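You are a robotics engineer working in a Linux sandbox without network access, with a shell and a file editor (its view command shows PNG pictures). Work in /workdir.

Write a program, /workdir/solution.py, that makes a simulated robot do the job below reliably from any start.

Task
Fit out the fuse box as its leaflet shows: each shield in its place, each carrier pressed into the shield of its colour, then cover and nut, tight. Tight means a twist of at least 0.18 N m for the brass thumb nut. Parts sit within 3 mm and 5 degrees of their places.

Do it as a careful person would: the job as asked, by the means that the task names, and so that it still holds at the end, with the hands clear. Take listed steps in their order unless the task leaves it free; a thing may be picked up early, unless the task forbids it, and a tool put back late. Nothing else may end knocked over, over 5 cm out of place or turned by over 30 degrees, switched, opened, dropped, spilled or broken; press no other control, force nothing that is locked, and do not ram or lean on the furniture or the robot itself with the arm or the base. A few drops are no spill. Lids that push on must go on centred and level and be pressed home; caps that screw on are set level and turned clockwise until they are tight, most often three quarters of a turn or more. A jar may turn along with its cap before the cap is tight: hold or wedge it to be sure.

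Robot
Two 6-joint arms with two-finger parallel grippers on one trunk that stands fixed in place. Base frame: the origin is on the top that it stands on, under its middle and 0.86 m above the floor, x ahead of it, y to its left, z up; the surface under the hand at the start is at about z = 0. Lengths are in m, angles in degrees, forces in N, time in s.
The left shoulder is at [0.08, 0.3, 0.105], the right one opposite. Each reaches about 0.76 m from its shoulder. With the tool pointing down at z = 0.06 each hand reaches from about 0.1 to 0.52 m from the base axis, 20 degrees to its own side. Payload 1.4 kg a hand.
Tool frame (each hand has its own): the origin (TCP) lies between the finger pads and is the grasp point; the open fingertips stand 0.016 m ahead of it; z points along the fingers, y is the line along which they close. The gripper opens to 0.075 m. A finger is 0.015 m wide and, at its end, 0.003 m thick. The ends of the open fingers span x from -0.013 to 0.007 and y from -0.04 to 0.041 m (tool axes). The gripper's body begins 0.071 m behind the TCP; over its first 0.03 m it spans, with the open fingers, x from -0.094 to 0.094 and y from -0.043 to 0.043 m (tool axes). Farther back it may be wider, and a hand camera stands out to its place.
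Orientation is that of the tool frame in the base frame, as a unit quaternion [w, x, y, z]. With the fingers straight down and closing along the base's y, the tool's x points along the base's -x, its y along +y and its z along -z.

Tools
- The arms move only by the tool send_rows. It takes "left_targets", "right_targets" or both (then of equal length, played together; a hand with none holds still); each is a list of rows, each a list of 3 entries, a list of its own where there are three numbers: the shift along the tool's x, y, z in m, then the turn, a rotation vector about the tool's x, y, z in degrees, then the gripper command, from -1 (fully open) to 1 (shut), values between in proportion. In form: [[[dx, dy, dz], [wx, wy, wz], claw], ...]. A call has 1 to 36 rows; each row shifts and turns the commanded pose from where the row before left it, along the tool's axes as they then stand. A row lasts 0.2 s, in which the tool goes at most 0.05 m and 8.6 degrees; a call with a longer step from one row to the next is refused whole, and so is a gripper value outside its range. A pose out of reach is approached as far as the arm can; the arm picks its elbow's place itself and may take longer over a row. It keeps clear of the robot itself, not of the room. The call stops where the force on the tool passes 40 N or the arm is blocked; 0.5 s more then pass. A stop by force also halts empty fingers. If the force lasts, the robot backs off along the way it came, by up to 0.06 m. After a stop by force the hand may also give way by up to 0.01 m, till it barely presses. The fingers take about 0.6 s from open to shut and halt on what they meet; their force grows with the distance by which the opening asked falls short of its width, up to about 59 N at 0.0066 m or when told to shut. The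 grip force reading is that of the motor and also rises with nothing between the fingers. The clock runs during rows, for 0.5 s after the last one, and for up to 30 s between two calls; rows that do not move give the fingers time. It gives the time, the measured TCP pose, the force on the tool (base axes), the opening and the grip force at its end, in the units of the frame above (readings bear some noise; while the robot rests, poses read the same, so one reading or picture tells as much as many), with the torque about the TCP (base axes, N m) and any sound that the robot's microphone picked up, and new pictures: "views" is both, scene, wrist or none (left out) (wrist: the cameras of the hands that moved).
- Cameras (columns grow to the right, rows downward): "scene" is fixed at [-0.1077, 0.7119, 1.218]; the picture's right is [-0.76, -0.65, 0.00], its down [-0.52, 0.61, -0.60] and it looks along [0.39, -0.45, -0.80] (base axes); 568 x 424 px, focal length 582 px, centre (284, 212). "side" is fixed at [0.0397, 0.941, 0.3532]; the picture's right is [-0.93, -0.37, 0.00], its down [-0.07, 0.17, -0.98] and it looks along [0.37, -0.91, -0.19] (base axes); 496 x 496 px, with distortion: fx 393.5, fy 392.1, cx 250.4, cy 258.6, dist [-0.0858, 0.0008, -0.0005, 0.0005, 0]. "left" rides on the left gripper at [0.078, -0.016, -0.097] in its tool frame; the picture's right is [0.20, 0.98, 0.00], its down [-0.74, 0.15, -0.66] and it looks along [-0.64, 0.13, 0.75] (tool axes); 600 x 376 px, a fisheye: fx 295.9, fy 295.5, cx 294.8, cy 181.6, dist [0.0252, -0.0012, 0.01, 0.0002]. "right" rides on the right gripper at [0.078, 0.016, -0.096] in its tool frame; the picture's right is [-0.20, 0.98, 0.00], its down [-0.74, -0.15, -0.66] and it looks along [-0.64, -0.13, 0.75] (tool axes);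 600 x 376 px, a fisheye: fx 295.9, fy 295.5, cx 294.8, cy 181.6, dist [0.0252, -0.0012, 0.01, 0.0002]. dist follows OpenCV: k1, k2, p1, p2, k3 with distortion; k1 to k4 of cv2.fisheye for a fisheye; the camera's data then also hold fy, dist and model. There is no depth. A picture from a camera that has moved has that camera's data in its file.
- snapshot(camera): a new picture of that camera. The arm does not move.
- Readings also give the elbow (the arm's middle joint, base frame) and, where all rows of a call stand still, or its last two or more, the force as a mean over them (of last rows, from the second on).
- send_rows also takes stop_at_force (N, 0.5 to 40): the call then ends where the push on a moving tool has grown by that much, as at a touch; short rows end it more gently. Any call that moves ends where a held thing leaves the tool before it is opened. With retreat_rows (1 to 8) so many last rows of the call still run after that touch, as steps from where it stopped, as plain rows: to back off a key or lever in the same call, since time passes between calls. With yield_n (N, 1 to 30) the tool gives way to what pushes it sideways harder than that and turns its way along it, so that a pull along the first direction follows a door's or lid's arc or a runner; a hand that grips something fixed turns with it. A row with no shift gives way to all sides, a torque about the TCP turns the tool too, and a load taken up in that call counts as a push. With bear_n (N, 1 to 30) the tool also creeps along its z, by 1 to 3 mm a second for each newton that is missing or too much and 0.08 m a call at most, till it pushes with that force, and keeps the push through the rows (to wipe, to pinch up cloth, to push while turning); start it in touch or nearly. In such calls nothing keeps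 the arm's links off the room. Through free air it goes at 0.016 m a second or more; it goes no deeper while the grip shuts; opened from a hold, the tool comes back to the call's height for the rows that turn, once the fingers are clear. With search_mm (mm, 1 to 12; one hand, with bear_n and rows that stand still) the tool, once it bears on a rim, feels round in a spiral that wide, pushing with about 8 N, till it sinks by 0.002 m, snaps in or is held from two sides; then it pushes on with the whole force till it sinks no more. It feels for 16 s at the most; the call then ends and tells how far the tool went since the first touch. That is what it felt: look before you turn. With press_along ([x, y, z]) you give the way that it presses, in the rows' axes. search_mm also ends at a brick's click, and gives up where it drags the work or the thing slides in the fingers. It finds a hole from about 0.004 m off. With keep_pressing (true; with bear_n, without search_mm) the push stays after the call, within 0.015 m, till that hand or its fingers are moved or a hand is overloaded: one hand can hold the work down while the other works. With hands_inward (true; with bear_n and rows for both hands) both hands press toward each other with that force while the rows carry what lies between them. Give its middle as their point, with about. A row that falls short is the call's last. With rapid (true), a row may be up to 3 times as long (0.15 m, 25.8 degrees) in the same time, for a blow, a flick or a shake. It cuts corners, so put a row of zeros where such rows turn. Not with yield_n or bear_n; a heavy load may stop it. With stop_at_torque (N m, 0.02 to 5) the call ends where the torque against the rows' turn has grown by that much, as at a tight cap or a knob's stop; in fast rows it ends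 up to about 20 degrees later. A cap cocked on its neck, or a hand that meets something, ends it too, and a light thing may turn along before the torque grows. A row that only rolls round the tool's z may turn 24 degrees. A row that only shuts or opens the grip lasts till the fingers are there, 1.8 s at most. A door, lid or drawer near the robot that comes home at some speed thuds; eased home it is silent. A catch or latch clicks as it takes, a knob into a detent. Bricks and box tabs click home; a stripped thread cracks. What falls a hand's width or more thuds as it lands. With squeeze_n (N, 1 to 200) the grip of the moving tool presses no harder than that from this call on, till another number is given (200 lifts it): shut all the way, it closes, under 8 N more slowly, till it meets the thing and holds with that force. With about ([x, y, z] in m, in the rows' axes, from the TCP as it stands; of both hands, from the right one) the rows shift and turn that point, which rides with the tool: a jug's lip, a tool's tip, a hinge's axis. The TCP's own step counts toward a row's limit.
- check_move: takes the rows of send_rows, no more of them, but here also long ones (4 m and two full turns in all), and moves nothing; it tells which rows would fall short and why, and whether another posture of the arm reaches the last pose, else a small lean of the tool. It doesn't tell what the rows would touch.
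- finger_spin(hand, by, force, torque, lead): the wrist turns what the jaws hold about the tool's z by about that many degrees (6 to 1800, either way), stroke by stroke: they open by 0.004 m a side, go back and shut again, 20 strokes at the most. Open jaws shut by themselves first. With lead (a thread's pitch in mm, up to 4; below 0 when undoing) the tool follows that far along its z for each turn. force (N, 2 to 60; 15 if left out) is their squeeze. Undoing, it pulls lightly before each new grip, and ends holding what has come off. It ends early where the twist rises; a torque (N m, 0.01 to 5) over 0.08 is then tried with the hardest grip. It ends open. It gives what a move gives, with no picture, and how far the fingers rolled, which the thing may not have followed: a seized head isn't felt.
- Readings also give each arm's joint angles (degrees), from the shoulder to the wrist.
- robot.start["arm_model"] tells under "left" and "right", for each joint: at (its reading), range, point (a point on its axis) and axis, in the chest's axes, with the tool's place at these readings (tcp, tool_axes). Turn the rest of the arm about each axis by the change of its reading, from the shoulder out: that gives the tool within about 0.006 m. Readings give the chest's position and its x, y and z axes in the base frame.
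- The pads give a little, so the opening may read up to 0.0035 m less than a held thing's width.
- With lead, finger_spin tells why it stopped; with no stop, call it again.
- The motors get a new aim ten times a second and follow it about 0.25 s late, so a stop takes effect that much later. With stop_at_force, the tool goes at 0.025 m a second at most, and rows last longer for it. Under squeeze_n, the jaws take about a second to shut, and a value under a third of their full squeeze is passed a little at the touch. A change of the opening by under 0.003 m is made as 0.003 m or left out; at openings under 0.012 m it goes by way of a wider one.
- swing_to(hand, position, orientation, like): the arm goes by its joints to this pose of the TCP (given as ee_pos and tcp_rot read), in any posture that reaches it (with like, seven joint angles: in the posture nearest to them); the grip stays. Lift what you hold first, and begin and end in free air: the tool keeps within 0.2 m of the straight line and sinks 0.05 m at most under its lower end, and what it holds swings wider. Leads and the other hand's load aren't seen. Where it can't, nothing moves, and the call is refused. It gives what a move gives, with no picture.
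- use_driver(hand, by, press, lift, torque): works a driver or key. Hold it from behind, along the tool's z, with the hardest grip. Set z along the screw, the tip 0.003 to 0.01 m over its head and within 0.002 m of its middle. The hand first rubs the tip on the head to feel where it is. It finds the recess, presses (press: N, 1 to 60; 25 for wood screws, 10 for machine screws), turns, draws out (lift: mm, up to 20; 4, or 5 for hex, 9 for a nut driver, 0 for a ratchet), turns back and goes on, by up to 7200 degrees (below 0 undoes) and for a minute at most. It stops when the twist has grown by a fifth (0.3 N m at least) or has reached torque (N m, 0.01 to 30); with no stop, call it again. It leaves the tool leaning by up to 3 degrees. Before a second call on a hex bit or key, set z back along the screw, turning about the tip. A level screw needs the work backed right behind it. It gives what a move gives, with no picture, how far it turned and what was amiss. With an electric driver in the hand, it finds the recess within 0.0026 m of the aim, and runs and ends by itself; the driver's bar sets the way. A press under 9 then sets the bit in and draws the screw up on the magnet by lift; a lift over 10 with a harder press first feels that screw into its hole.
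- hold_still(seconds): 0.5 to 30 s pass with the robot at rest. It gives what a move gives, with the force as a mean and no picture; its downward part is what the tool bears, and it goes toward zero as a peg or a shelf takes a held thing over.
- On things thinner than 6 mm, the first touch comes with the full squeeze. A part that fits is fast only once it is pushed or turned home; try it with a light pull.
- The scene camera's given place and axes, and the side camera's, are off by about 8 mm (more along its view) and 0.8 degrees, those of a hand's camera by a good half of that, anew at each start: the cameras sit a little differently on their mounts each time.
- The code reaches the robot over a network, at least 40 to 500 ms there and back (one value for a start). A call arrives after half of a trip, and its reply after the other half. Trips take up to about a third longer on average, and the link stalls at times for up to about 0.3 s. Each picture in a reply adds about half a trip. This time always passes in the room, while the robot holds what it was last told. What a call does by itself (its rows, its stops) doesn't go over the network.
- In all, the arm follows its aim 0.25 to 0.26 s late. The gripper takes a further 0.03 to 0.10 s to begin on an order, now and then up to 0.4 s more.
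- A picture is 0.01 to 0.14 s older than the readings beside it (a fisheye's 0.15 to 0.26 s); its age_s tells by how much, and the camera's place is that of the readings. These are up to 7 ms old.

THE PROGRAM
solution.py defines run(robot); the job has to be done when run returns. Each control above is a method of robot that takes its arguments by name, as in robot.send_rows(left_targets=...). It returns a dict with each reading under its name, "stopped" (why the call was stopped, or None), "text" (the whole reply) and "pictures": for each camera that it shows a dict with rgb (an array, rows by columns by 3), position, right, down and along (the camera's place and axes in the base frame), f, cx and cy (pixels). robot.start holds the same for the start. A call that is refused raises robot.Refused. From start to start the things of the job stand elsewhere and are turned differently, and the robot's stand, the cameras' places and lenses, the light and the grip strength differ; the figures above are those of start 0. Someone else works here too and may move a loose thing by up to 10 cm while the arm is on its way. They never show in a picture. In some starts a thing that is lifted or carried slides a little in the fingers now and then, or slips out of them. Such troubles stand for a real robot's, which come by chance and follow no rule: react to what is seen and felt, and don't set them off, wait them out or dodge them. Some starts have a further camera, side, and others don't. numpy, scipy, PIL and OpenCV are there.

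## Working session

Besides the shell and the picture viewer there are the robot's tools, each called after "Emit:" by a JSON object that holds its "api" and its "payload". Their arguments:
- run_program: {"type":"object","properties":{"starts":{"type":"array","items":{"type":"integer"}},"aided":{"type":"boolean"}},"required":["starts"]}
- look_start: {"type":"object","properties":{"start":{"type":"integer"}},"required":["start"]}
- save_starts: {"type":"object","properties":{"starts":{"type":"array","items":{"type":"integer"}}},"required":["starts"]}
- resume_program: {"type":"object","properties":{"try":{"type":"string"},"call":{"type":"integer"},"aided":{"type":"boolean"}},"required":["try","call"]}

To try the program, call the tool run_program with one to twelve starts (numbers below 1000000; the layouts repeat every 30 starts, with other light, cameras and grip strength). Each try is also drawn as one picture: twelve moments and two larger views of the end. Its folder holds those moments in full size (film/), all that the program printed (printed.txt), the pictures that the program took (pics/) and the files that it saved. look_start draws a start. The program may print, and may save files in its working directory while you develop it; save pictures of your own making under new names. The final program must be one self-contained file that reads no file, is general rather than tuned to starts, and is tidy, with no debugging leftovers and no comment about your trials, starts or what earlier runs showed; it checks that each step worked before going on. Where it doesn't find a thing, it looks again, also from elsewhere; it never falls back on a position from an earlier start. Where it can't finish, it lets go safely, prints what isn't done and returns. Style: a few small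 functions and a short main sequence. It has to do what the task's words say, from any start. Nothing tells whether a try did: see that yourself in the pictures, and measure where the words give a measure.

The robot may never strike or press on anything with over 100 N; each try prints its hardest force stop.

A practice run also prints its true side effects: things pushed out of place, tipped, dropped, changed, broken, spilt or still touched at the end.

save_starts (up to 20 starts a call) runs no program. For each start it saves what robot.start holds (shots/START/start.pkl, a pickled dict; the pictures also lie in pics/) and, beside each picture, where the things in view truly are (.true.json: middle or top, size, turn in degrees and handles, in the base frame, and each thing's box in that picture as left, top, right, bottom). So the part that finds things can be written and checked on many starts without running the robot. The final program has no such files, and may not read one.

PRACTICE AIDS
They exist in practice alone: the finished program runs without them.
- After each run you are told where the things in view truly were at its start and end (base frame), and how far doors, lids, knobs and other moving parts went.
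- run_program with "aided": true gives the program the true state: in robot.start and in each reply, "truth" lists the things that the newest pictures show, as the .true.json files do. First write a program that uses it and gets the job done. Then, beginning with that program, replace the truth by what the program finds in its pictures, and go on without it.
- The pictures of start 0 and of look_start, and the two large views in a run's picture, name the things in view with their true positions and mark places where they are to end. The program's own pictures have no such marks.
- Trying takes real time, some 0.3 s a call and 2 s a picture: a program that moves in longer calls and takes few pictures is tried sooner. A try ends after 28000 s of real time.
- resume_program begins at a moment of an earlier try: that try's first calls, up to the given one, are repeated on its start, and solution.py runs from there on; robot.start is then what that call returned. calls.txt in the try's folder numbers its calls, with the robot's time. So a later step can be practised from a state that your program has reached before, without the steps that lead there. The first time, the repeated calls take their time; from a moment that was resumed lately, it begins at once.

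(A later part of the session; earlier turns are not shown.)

```bash
cd /workdir/dev; cat x_drop.py; cat drops.py; cat nutdata.py | head -30
```

```text
def _drop(bench, arm, goal, rng, n):
    thing = arm.load
    arm.rise(30)
    for other in bench.arms:
        if other is not arm: other.park()
    for lean in range(0, 45, 4):
        poses = arm.plan([arm.raised(p, lean, CLEAR) for p in (arm.pose(), goal)], 35)
        if poses: break
    k = int(np.clip(rng.choice([2, 3, 3, 4, rng.integers(2, len(poses))]), 1, len(poses) - 2))
    rows = arm.rows(poses[:k + 3])
    for row in rows[arm.side + '_targets'][k:]: row[2] = -0.7
    arm.note(arm.robot.send_rows(**rows))
    arm.command = poses[:k + 3][-1]
    thing.pose = arm.pose() @ arm.grasp
    arm.load = None
    arm.opening = OPEN
    arm.rise(10)
    arm.robot.hold_still(seconds=2)
    save_state('drop%d' % n, bench)
    note('DROP', n, thing, thing.pose[:3, 3])
    first = len(REC.log)
    outlooks = sorted(((a, l) for a in bench.arms for l in LOOKOUTS[a.side] + ([(170, 200, 130, -70, 0), (170, 120, 130, 0, 0)] if a.side == 'left' else [])), key=lambda pair: apart(shift(*pair[1][:2]), thing.pose))
    name = (thing.colour + ' fuse carrier') if thing.shape is CARRIER else 'brass thumb nut'
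    found = None
    for count, (a, (x, y, z, yaw, tilt)) in enumerate(outlooks):
        try:
            a.opening = OPEN
            bench.go(a, shift(x, y, z) @ pointing_down(yaw, tilt), exact=False)
        except (Stuck, Amiss): continue
        a.shot()
        for t in REC.log[-1][2].get('truth', []):
            c = 1000 * np.array(t['centre'])
            if t['name'] == name and not any(o is not thing and str(o) == str(thing) and norm(o.pose[:2, 3] - c[:2]) < 6 for o in bench.things): found = t
        if found and count >= 1 or count >= 7: break
    note('TRUTH', n, found)
    if not found: return
    c = 1000 * np.array(found['centre'])
    thing.pose = shift(*c)
    a = bench.left if c[1] > -40 else bench.right
    k = 0
    for yaw in ((-90, 0, 60, -45, -120, 30) if a is bench.left else (0, 90, -60, 45, -30) if c[1] > -190 else (0, 40, -40, 20)):
        pose = flat(c[0], c[1], 122, yaw) @ shift(x=-35) @ pointing_down()
        pose[0, 3] = np.clip(pose[0, 3], 150, 400); pose[1, 3] = np.clip(pose[1, 3], bench.right.parking[1, 3] + 20, 310)
        try:
            bench.go(a, pose, exact=False)
        except (Stuck, Amiss): continue
        a.shot(); k += 1
        note('CLOSE', n)
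        if k == 3: break


def run(robot):
    rng = np.random.default_rng(int(_os.getcwd().split('start')[-1]))
    bench = Bench(robot)
    bench.look_round()
    save_state('survey', bench)
    shields = []
    for way, (colour, x) in enumerate(WAYS, 1):
        shields.append(bench.claim(SHIELD, colour))
        bench.persist(fit_shield, shields[-1], x)
    save_state('shields', bench)
    n = 0
    blocked = False
    for way in (3, 2, 1, 5, 4, 6, 0):
        try:
            thing = bench.claim(CARRIER, WAYS[way - 1][0]) if way else bench.claim(NUT)
            shield = shields[way - 1]
            luck = rng.random()
            blocked = any(t.shape is CARRIER and t not in bench.base.parts and apart(t.pose, shields[5].pose) < 60 for t in bench.things)
            if way in (3, 2) and luck < 0.35 and not blocked:
                bench.persist(fit_carrier, thing, shield)
                continue
            n += 1
            if not way:
                bench.take(bench.right, thing, bench.spots[1])
                _drop(bench, bench.right, shift(230, -20, 130) @ pointing_down(60), rng, n)
            elif rng.random() < 0.4 or blocked:
                bench.take(bench.right, thing, shields[5].pose)
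                _drop(bench, bench.right, shields[5].pose @ shift(z=30) @ inv(bench.right.grasp), rng, n)
            else:
                bench.fetch(thing, shield.pose)
                _drop(bench, bench.left, shield.pose @ shift(z=30) @ inv(bench.left.grasp), rng, n)
        except (Amiss, Stuck, robot.Refused) as trouble:
            note('FAILED', trouble)
            for arm in bench.arms:
                if arm.load:
                    arm.load = None; arm.grip(OPEN)
                try: arm.rise(30)
                except Exception: pass
"""cases of toppled carriers: bench, thing, search views, close views, truth"""
from common import *
import re,glob,ast,os
def cases(kind='carrier'):
    for d in sorted(glob.glob('/workdir/runs/030_*')):
        run=d.split('/')[-1];N=open(d+'/notes.txt').read().split('\n');L=load_log(run)
        for k,l in enumerate(N):
            m=re.match(r'\[(\d+)\] DROP (\d+) (.*) \[(.*)\]',l)
            if not m or kind not in m[3]: continue
            first,n=int(m[1]),int(m[2])
            t=[x for x in N if re.match(r'\[\d+\] TRUTH %d '%n,x)][0];last=int(t[1:t.index(']')])
            close=[int(x[1:x.index(']')]) for x in N if x.endswith('CLOSE %d'%n)]
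            tr=ast.literal_eval(t.split(' ',3)[3])
            yield run,n,m[3],np.array(m[4].split(),float),first,last,close,tr
def load(case):
    run,n,name,at,first,last,close,tr=case
    b=load_state(f'{run}/drop{n}')
    thing=min((t for t in b.things if str(t)==name),key=lambda t:norm(t.pose[:3,3]-at))
    search,near=[],[]
    for i,a,p,r in shots_of(run,b,first):
        if i>max(close+[last]): break
        v=a.look((p,a.angles));v.call=i;v.arm=a.side
        (search if i<=last else near).append(v)
    return b,thing,search,near
TOPPLED=[c for c in cases() if c[-1] and not(c[-1]['tilt']==0)]
if __name__=='__main__':
    print(len(TOPPLED))
    ims=[]
    for c in TOPPLED:
        b,thing,search,near=load(c);ctr=1000*np.array(c[-1]['centre'])
        row=[]
        for v in near[:3]:
            u=v.project(np.eye(4),ctr).astype(int);im=cv2.copyMakeBorder(v.rgb.astype(np.uint8),80,80,80,80,0)
            u=np.clip(u,0,(599,375));row.append(im[u[1]:u[1]+160,u[0]:u[0]+160].copy())
        while len(row)<3: row.append(np.zeros((160,160,3),np.uint8))
        im=np.hstack(row);cv2.putText(im,f"{c[0][-3:]}#{c[1]} {c[2][:3]} {c[-1]['tilt']}",(3,15),0,.5,(0,255,0),1);ims.append(im)
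    sheet(ims,4)
# survey views (uncalibrated and calibrated camera poses) for runs 024/025 with the true nut place
from common import *
import glob
out=[]
for d in sorted(glob.glob('/workdir/runs/02[45]_*')):
    run=d.split('/')[-1];L=load_log(run);b=load_state(run+'/survey')
    t=[t for _,_,r in L[:33] for t in r.get('truth',[]) if 'nut' in t['name']][0]
    for i,(n,k,r) in enumerate(L[:33]):
        for a in b.arms:
            if i and a.side in r['pictures']:
                a.joints=[0,1,3,4,5,6];a.note(r);cal=a.camera(a.angles);tool=a.pose();e=a.error;a.error=0*e
                out.append(dict(run=run,call=i,side=a.side,pic=r['pictures'][a.side],cam=cal,tool=tool,raw=a.camera(a.angles),rawtool=a.pose(),width=a.width,nut=np.array(t['centre'])*1000));a.error=e
pickle.dump(out,open('survey_views.pkl','wb'));print(len(out))
```

```bash
cd /workdir/dev; cat build.sh; ./build.sh; wc -l sol.py
```

```text
#!/bin/sh
# build.sh [experiment.py] : library -> dev/sol.py ; practice program -> solution.py (quiet)
cd /workdir/dev
cat src/*.py | grep -v '# DEV$' > sol.py
cat src/*.py $1 harness.py | grep -v 'print(f"Trying again' > ../solution.py
python -m pyflakes sol.py 2>/dev/null
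1487 sol.py
```

```bash
cd /workdir/dev; cat src/a_poses.py src/b_shapes.py src/c_view.py
```

```text
"""Fits out the fuse box: six shields, six carriers, the cover and the thumb nut.

Lengths are in mm, angles in degrees, and poses are 4 x 4 matrices. Parts are measured by fitting
their edges to the hand cameras' pictures. The left hand cannot reach the carrier tray, so the right
hand stands each carrier loosely in the last way, and the left hand takes it on from there.
"""
from collections import namedtuple
from contextlib import suppress
from copy import copy
from itertools import accumulate, islice, product

import cv2
import numpy as np
from numpy.linalg import inv, norm
from scipy.optimize import least_squares
from scipy.spatial.transform import Rotation

# The leaflet: each way's colour and its distance from the stud, left to right, label in front.
WAYS = [("red", -92), ("yellow", -60), ("white", -28), ("blue", 28), ("red", 60), ("white", 92)]
DECK = 36       # height of the base's deck
TRAY = 4        # height of a tray's floor
TIP = 16        # fingertips ahead of the tool's origin
OPEN = 75       # widest opening of the fingers
SEATED = -9     # height over the deck of a carrier's blade tips when it is home
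CLIPPED = 2.5   # and when it stands on the clip of a way of its own colour
CLEAR = 100     # height at which things pass over the stud
FALLEN = 10     # slant from which on a thing counts as fallen over


class Amiss(Exception):
    """A step that went wrong and is worth another try; lost is a thing to look for first."""

    def __init__(self, message, lost=None):
        super().__init__(message)
        self.lost = lost


class Stuck(Exception):
    """A step that cannot be done."""


# ---------------------------------------------------------------- poses

def shift(x=0, y=0, z=0):
    pose = np.eye(4)
    pose[:3, 3] = x, y, z
    return pose


def turn(x=0, y=0, z=0):
    pose = np.eye(4)
    pose[:3, :3] = cv2.Rodrigues(np.radians([x, y, z]))[0]
    return pose


def twist(step):
    return shift(*step[:3]) @ turn(*step[3:])


def between(start, end):
    """The shift and turn that lead from one pose to another, in the axes of the first."""
    step = inv(start) @ end
    return np.r_[step[:3, 3], Rotation.from_matrix(step[:3, :3]).as_rotvec(degrees=True)]


def apply(pose, points):
    return points @ pose[:3, :3].T + pose[:3, 3]


def heading(pose):
    return np.degrees(np.arctan2(pose[1, 0], pose[0, 0]))


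def slant(pose):
    return np.degrees(np.arccos(min(1, pose[2, 2])))


def flat(x, y, z, yaw):
    return shift(x, y, z) @ turn(z=yaw)


def level(pose):
    return flat(*pose[:3, 3], heading(pose))


def stance(pose):
    """A thing's pose made level, unless it has fallen over."""
    return level(pose) if slant(pose) < FALLEN else pose


def apart(a, b):
    return norm(a[:2, 3] - b[:2, 3])


def pointing_down(yaw=0, tilt=0):
    """The tool's orientation; a tilt above zero lowers the camera's side."""
    return turn(z=yaw) @ turn(y=180 - tilt)


# ---------------------------------------------------------------- what the things look like

class Shape:
    """Points on a thing's edges, boxes that may hide them, and a sketch of its top."""

    def __init__(self, name, size=(0, 0, 0), floors=(0,), sketch=None, mix=(1, 1, 1), yaws=(0,)):
        self.name, self.size = name, size       # half length, half width, height
        self.floors = floors                    # heights that it may stand at; the first is that at the start
        self.sketch, self.mix, self.yaws = sketch, mix, yaws
        self.large = size[0] > 100
        self.channels, self.clarity = [0, 1, 2], 1      # which of a view's channels show it, and how clearly
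        self.edges = np.zeros((0, 12))
        self.boxes, self.middle = np.zeros((0, 2, 3)), np.eye(4)

    def point(self, at, along, across, sign=0, weight=1, radius=0):
        """Sign 1: brighter on the side that across points to; -1: darker; 0: either."""
        row = [*at, *along / norm(along), *across / norm(across), sign, weight, radius]
        self.edges = np.vstack([self.edges, row])

    def line(self, a, b, across, count, **style):
        for at in np.linspace(a, b, count + 2)[1:-1]:
            self.point(at, np.subtract(b, a), np.array(across), **style)

    def rect(self, x, y, z, dx, dy, counts, up=0, **style):
        for k in (-1, 1):
            self.line((x - dx, y + k * dy, z), (x + dx, y + k * dy, z), (0, k, up), counts[0], **style)
            self.line((x + k * dx, y - dy, z), (x + k * dx, y + dy, z), (k, 0, up), counts[1], **style)

    def ring(self, y, z, size, count, **style):
        for angle in np.arange(count) * 2 * np.pi / count:
            out = np.array([np.cos(angle), np.sin(angle), 0])
            self.point(size * out + (0, y, z), np.cross((0, 0, 1), out), out, **style)

    def solid(self, x, y, bottom, top, dx, dy):
        self.boxes = np.vstack([self.boxes, [[[x - dx, y - dy, bottom], [x + dx, y + dy, top]]]])

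    def block(self, bottom, counts, **style):
        dx, dy, top = self.size
        self.solid(0, 0, bottom, top, dx, dy)
        self.middle = shift(z=(bottom + top) / 2)
        self.rect(0, 0, bottom, dx, dy, counts, -1, **style)
        self.rect(0, 0, top, dx, dy, counts, 1, **style)
        for i, j in ((-1, -1), (-1, 1), (1, -1), (1, 1)):
            self.line((i * dx, j * dy, bottom), (i * dx, j * dy, top), (i, j, 0), counts[2], **style)

    def corners(self):
        dx, dy, top = self.size
        return np.array([(x, y, z) for x in (-dx, dx) for y in (-dy, dy) for z in (0, top)])

    def body(self, share):
        """Points all through its block, out to that share of its size."""
        grid = np.array([*product((-1, 0, 1), (-1, -0.5, 0, 0.5, 1), (-1, 0, 1))])
        return apply(self.middle, share * grid * np.ptp(self.boxes[0], axis=0) / 2)

    def girth(self, grasp):
        """Its width between the fingers."""
        return 2 * np.round(abs(grasp[1, :2])) @ self.size[:2]

    def joined(self, part, at):
        """This shape with a part fitted at that offset."""
        x, y, z = (self.edges[:, :3] - at).T
        covered = within(x, y, *part.size[:2]) & (z < part.size[2])
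        whole = copy(self)
        whole.clarity *= 0.98
        if part.large:
            whole.size, whole.sketch, whole.mix = part.size, part.sketch, part.mix
        whole.edges = np.vstack([self.edges[~covered], part.edges + np.r_[at, np.zeros(9)]])
        whole.boxes = np.vstack([self.boxes, part.boxes + at])
        return whole


def within(x, y, dx, dy):
    return (abs(x) < dx) & (abs(y) < dy)


def base_shape():
    """The origin is on the deck at the stud; x runs along the ways and the label lies at -y."""
    base = Shape("base", (131, 78, 0), [DECK], yaws=range(-130, -49, 5), sketch=lambda x, y: (
        within(x, y + 50, 114, 15) + 0.5 * ~within(x, y + 14.5, 127, 58), within(x, y + 14.5, 138, 68)))
    base.solid(0, -14.5, -22, 0, 120.9, 50.6)
    base.rect(0, -14.5, 0, 120.8, 50.5, (40, 20), weight=0.5)
    base.rect(0, -50, 0.2, 114, 15.1, (50, 10), sign=-1)
    for k in (-1, 1):
        base.solid(0, k * 25, 0, 4, 110, 0.8)
        for rib in (12, 44, 76, 108):
            base.solid(k * rib, 0, 0, 4, 1, 24)
        for _, x in WAYS:
            base.rect(x, k * 12, 0.1, 1.6, 4.55, (1, 3), sign=1)
            base.rect(x, k * 12, 0.1, 3.7, 4.55, (2, 3), sign=-1, weight=0.6)
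    base.solid(0, 0, 0, 41, 7, 7)
    base.solid(0, 0, 0, 52, 3, 3)
    base.ring(0, 52, 3, 12, weight=2)
    return base


def shield_shape():
    shield = Shape("shield", (13, 23, 12), [TRAY, 0, DECK + 2], yaws=range(-180, 0, 10), sketch=lambda x, y: (
        ~within(x, abs(y) - 12, 2.2, 5.5), within(x, y, 10.5, 20.5)))
    shield.block(0, (6, 10, 2))
    for k in (-1, 1):
        shield.rect(0, k * 12, 12, 2.15, 5.45, (2, 4), sign=1)
    return shield


def carrier_shape():
    carrier = Shape("carrier", (12, 22, 47), [TRAY + 1, DECK + SEATED, DECK + CLIPPED], yaws=range(-180, 0, 10),
                    sketch=lambda x, y: (np.hypot(x, abs(y) - 13.5) > 2.8, within(x, abs(y) - 13.5, 9.5, 6.5)))
    carrier.block(20.6, (8, 12, 6), radius=2.3)
    for k in (-1, 1):
        carrier.ring(k * 13.5, 47, 2.7, 10)
    return carrier


def bare_carrier_shape():
    """A carrier whose blades show."""
    carrier = carrier_shape()
    for y, i, j in product((-12, 12), (-1, 1), (-1, 1)):
        carrier.line((1.2 * i, y + 4.5 * j, 2), (1.2 * i, y + 4.5 * j, 20), (i, j, 0), 4, radius=0.01)
    return carrier


def cover_shape():
    cover = Shape("cover", (114.5, 29.3, 44.5), [0, DECK], mix=(0, 0, 3), yaws=range(-180, 0, 6), sketch=lambda x, y: (
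        within(x, y, 114.5, 29.5) & (np.hypot(x, y) > 4), within(x, y, 126, 41)))
    cover.block(0, (40, 12, 8))
    cover.ring(0, 44.5, 4.3, 16, sign=1, weight=2)
    return cover


def nut_shape():
    nut = Shape("nut", (12.8, 12.8, 14), [TRAY, 0, DECK, DECK + 47], mix=(0, 0, 3), sketch=lambda x, y: (
        np.hypot(x, y) < 14, (np.hypot(x, y) < 21) & (np.hypot(x, y) > 5)))
    nut.channels, nut.clarity = [0, 1, 3], 0.7
    nut.solid(0, 0, 0, 14, 11, 11)
    nut.ring(0, 14, 12.15, 28)
    nut.ring(0, 14, 3.2, 10, weight=0.5)
    return nut


def fingers_shape(opening):
    fingers = Shape("fingers")
    for k in (-1, 1):
        y = k * (opening / 2 + 0.4)
        fingers.line((6.9, y + k * 2.8, 14), (6.9, y + k * 6.3, -6), (0, k, 0), 12, sign=1)
        fingers.line((6.9, y + k * 8.2, -14), (6.9, y + k * 19.1, -40), (0, k, 0), 12, sign=1, weight=0.5)
        fingers.line((-6.8, y, 14), (-35.5, y, -25), (-1, 0, 0), 14, sign=1)
        fingers.line((6.9, y + k * 0.7, 15), (6.9, y + k * 1.7, 15), (0, 0, 1), 2, sign=1, weight=2)
        fingers.line((6.9, y, 15), (-6.8, y, 15), (0, 0, 1), 3, sign=1)
    return fingers


FINGER = np.array([(7, 0, 16), (7, 3, 16), (-7, 0, 16), (-7, 3, 16), (7, 7, -6), (7, 20, -40),
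                   (6, 25, -60), (7, 0, -60), (-51, 0, -45), (-60, 0, -60)])
PALM = np.array([*product(range(-93, 8, 20), range(-44, 45, 22), (-71, -101)), *product((-88, -68), (-50, -25, 25, 50), (-44, -58)),
                 *product((62, 78, 94), (-35, -12, 12, 35), (-81, -113))])
SHAPES = BASE, SHIELD, CARRIER, COVER, NUT = base_shape(), shield_shape(), carrier_shape(), cover_shape(), nut_shape()
NAMES = {shape: shape.name for shape in SHAPES}  # DEV


# ---------------------------------------------------------------- measuring in a picture

GAMMA = 2
Fit = namedtuple("Fit", "pose score count firmness")


def best_first(pairs):
    """The items of pairs of a merit and an item."""
    return [item for _, item in sorted(pairs, key=lambda pair: -pair[0])]


def contrast(change, sign):
    """How strong an edge is, from the change of the three colours across it."""
    return np.where(sign == 0, np.sqrt((change ** 2).mean(-1)), np.maximum(0, sign * change.mean(-1)))


def sample(picture, spots, method=cv2.INTER_LINEAR, border=cv2.BORDER_REPLICATE):
    return cv2.remap(picture, spots.astype(np.float32), None, method, borderMode=border)


def behind(boxes, points, eye, skin):
    """Which points lie behind one of the boxes, each shrunk by skin, as seen from the eye."""
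    ray = (eye - points)[:, None] + 1e-9
    a = (boxes[:, 0] + skin - points[:, None]) / ray
    b = (boxes[:, 1] - skin - points[:, None]) / ray
    enter, leave = np.minimum(a, b).max(-1), np.maximum(a, b).min(-1)
    return ((leave > enter) & (leave > 0) & (enter < 1)).any(1)


class View:
    """A fisheye picture and the pose of its camera. A fourth channel, yellowness, tells brass from wood."""

    def __init__(self, picture, pose):
        self.rgb = 255 * cv2.GaussianBlur(np.float32(picture["rgb"] / 255) ** GAMMA, (0, 0), 0.6) ** (1 / GAMMA)
        yellowness = 700 * (self.rgb[..., 1] - self.rgb[..., 2]) / (self.rgb.sum(2) + 20)
        self.channels = np.dstack([self.rgb, yellowness.clip(0, 420)])
        self.light = (self.channels / 255) ** GAMMA
        self.focal = np.array([picture["f"], picture["fy"]])
        self.centre = np.array([picture["cx"], picture["cy"]])
        self.lens = picture["dist"]
        self.pose = pose
        self.free = np.zeros(self.rgb.shape[:2], np.uint8)
        self.free[4:-4, 4:-4] = 1
        self.blockers = []

    def project(self, pose, points):
        local = apply(inv(self.pose) @ pose, points)
        off_axis = np.hypot(local[..., 0], local[..., 1]) + 1e-9
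        angle = np.minimum(np.arctan2(off_axis, local[..., 2]), 1.4)
        radius = angle * np.polyval([*self.lens[::-1], 1], angle ** 2)
        return local[..., :2] * (radius / off_axis)[..., None] * self.focal + self.centre

    def mask_fingers(self):
        for pose, points in self.fingers:
            hull = cv2.convexHull(self.project(pose, points).astype(np.int32))
            cv2.fillConvexPoly(self.free, hull, 0)
            cv2.polylines(self.free, [hull], True, 0, 7)

    def in_sight(self, pose, points):
        seen = sample(self.free, self.project(pose, points)[None], cv2.INTER_NEAREST)[0] > 0
        for shape, place in self.blockers:
            local = inv(place)
            seen &= ~behind(shape.boxes, apply(local @ pose, points), (local @ self.pose)[:3, 3], -1.2)
        return seen

    def outline(self, shape, pose):
        """The edge points in sight: their rows, pixels, normals and the pixels' change with the pose."""
        eye = (inv(pose) @ self.pose)[:3, 3]
        points = shape.edges[:, :3]
        edges = shape.edges[self.in_sight(pose, points) & ~behind(shape.boxes, points, eye, 0.4)]
        points = edges[:, :3]
        pixels = self.project(pose, points)
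        slope = np.stack([self.project(pose, points + 0.01 * axis) - pixels for axis in np.eye(3)], 1) / 0.01
        normals = np.einsum("nk,nkj->nj", edges[:, 3:6], slope) @ [[0, -1], [1, 0]]
        normals /= norm(normals, axis=1)[:, None] + 1e-9
        push = np.einsum("nkj,nj->nk", slope, normals)
        across = (push * edges[:, 6:9]).sum(1)
        side = np.where(across < 0, -1, 1)[:, None]
        normals, push = normals * side, push * side
        rounding = edges[:, 11] * np.maximum(0, np.sqrt(2) * abs(across) - norm(push, axis=1))
        change = np.hstack([push, np.radians(np.cross(points, push))])
        crisp = (edges[:, 11] == 0) | (rounding > 0)        # a rounded edge shows only as a silhouette
        return edges[crisp], (pixels - normals * rounding[:, None])[crisp], normals[crisp], change[crisp]

    def nearest_edges(self, pixels, normals, signs, reach, channels):
        """How far along each normal the likeliest edge lies, and its contrast."""
        steps = np.arange(-reach - 1, reach + 1.01, 0.5)
        light = sample(self.light, pixels[:, None] + steps[:, None] * normals[:, None], cv2.INTER_CUBIC)[..., channels]
        colours = light * 255 / GAMMA * (abs(light.mean(1, keepdims=True)) + 0.002) ** (1 / GAMMA - 1)
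        strength = contrast(colours[:, 2:] - colours[:, :-2], signs[:, None])
        before, here, after, steps = strength[:, :-2], strength[:, 1:-1], strength[:, 2:], steps[2:-2]
        merit = here * ((here >= before) & (here > after)) * np.exp(-0.85 * (steps / reach) ** 2)
        best = np.arange(len(pixels)), merit.argmax(1)
        bend = np.minimum(before[best] - 2 * here[best] + after[best], -1e-6)
        nudge = np.clip(0.25 * (before[best] - after[best]) / bend, -0.25, 0.25)
        return steps[best[1]] + nudge, here[best] * (merit[best] > 0)

    def sweep(self, shape, poses, span):
        """The poses, each shifted by up to span pixels to where it fits best, and the best of them first."""
        smooth = cv2.GaussianBlur(self.channels[..., shape.channels], (0, 0), 0.8)
        slopes = np.float32(np.dstack([cv2.Sobel(smooth, -1, 1, 0), cv2.Sobel(smooth, -1, 0, 1)]) * self.free[..., None] / 8)
        steps = np.arange(-span, span + 0.1, 1.5)
        moves = np.stack(np.meshgrid(steps, steps), -1).reshape(-1, 2)
        ranked = [(0, poses[0])]
        for pose in poses:
            edges, pixels, normals, _ = (part[::len(part) // 160 + 1] for part in self.outline(shape, pose))
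            if len(edges) < 12:
                continue
            found = sample(slopes, pixels[:, None] + moves, cv2.INTER_NEAREST)
            nx, ny = normals.astype(np.float32).T[..., None, None]
            across, along = found[..., :3] * nx + found[..., 3:] * ny, found[..., :3] * ny - found[..., 3:] * nx
            strength = np.maximum(0, contrast(across, edges[:, 9:10]) - np.sqrt((along ** 2).mean(-1)))
            merit = edges[:, 10] @ (strength / (strength + 8)) / edges[:, 10].sum()
            middle, sideways = edges[:, :3].mean(0), pose[:3, :3].T @ self.pose[:3, :2]
            slope = self.project(pose, middle + sideways.T) - self.project(pose, middle)
            ranked.append((merit.max(), pose @ shift(*sideways @ np.linalg.solve(slope.T, moves[merit.argmax()]))))
        return best_first(ranked)

    def fit(self, shape, guess, doubt, span=0, yaws=(0,)):
        """Fits the shape's edges; doubt tells how far the pose may lie from the guess on its six axes."""
        pose = self.sweep(shape, [guess @ turn(z=yaw) for yaw in yaws], span)[0] if span else guess
        prior = np.diag(1 / np.square(doubt))
        for reach in (5, 4, 3, 3, 2, 2, 2):
            edges, pixels, normals, change = self.outline(shape, pose)
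            if len(edges) < 12:
                return Fit(guess, 0, 0, None)
            gaps, strength = self.nearest_edges(pixels, normals, edges[:, 9], reach, shape.channels)
            trust = weights = edges[:, 10] * strength ** 2 / (strength ** 2 + 36)
            back = between(pose, guess)
            for _ in range(4):
                firmness = change.T @ (change * weights[:, None])
                step = np.linalg.solve(firmness + prior, change.T @ (weights * gaps) + prior @ back)
                weights = trust / (1 + ((gaps - change @ step) / (0.35 * reach)) ** 2) ** 2
            pose = pose @ twist(step)
        return Fit(pose, weights.sum() / edges[:, 10].sum() / shape.clarity, len(edges), firmness)

    def ground(self, cell):
        """The x and y of a grid over that part of the table which the camera looks at."""
        return np.meshgrid(*(self.pose[:2, 3] + 160 * self.pose[:2, 2])[:, None] + np.arange(-200, 200, cell))

    def candidates(self, shape, floor):
        """Poses on that floor where the picture, seen as from above, is like the shape's sketch."""
        cell = 3 if shape.large else 1.4
        x, y = self.ground(cell)
        pixels = self.project(np.eye(4), np.dstack([x, y, np.full_like(x, floor + shape.size[2])]))
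        seen = np.float32(sample(self.free, pixels, cv2.INTER_NEAREST))
        grey = sample(self.channels[..., shape.channels] @ np.float32(shape.mix) / 3, pixels) * seen
        half = int((norm(shape.size[:2]) + 8) / cell)
        grid = np.dstack(np.meshgrid(*[cell * np.arange(-half, half + 1)] * 2, [0]))
        likeness = []
        for yaw in shape.yaws:
            sketch, area = np.float32(shape.sketch(*apply(turn(z=-yaw), grid)[..., :2].transpose(2, 0, 1)))
            sketch = cv2.GaussianBlur(sketch, (0, 0), 0.7) * area
            pairs = (seen, area), (grey, area), (grey ** 2, area), (seen, sketch), (seen, sketch ** 2), (grey, sketch)
            count, total, squares, drawn, drawn_squares, product = (
                cv2.filter2D(a, -1, b, borderType=cv2.BORDER_CONSTANT) for a, b in pairs)
            count = np.maximum(count, 1)
            spread = (squares - total ** 2 / count + 9 * count) * (drawn_squares - drawn ** 2 / count)
            match = (product - total * drawn / count) / np.sqrt(np.maximum(spread, 1))
            likeness.append((abs(match) if shape is CARRIER else match) * np.minimum(1, count / area.sum() + 0.2))
        best, yaws = np.max(likeness, 0), np.array(shape.yaws)[np.argmax(likeness, 0)]
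        peaks = np.argwhere((best == cv2.dilate(best, np.ones((15, 15)))) & (best > 0.5 * shape.clarity))
        peaks = sorted(map(tuple, peaks), key=lambda peak: -best[peak])[:12 if shape in (SHIELD, CARRIER) else 4]
        return [flat(x[peak], y[peak], floor, yaws[peak]) for peak in peaks]

    def colour(self, shape, pose):
        """The colour of a shield or carrier, from its top or, as that may glare, from the side that shows."""
        dx, dy, top = shape.size
        eye = (inv(pose) @ self.pose)[:3, 3]
        spread = np.linspace(-0.7, 0.7, 9)
        faces = [[(x * dx, y * dy, top) for x in (-0.6, 0.6) for y in spread],
                 [(np.sign(eye[0]) * dx, y * dy, top - 5) for y in spread] if abs(eye[0]) > abs(eye[1]) else
                 [(x * dx, np.sign(eye[1]) * dy, top - 5) for x in spread]]
        for points, palest in zip(map(np.array, faces), (0.62, 0.42)):
            colours = sample(self.rgb, self.project(pose, points)[None])[0][self.in_sight(pose, points)]
            red, green, blue = np.median(colours, 0) if len(colours) else (1, 1, 1)
            if min(red, green, blue) < palest * max(red, green, blue):
                return "blue" if blue > red else "red" if green - blue < 0.35 * (red - blue) else "yellow"
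        return "white"

    def shows_nut(self, pose):
        """Whether there is a brass top with a dark bore at that pose."""
        circle = np.array([(np.cos(angle), np.sin(angle), 0) for angle in np.arange(0, 6.2, 0.3)])
        top, *bore = sample(self.rgb, self.project(pose, np.multiply.outer((8, 2.2, 1), circle) + (0, 0, NUT.size[2])))
        red, green, blue = np.median(top, 0)
        return red > green > 1.4 * blue and np.sum(bore, 2).min() < 0.27 * (red + green + blue)
```

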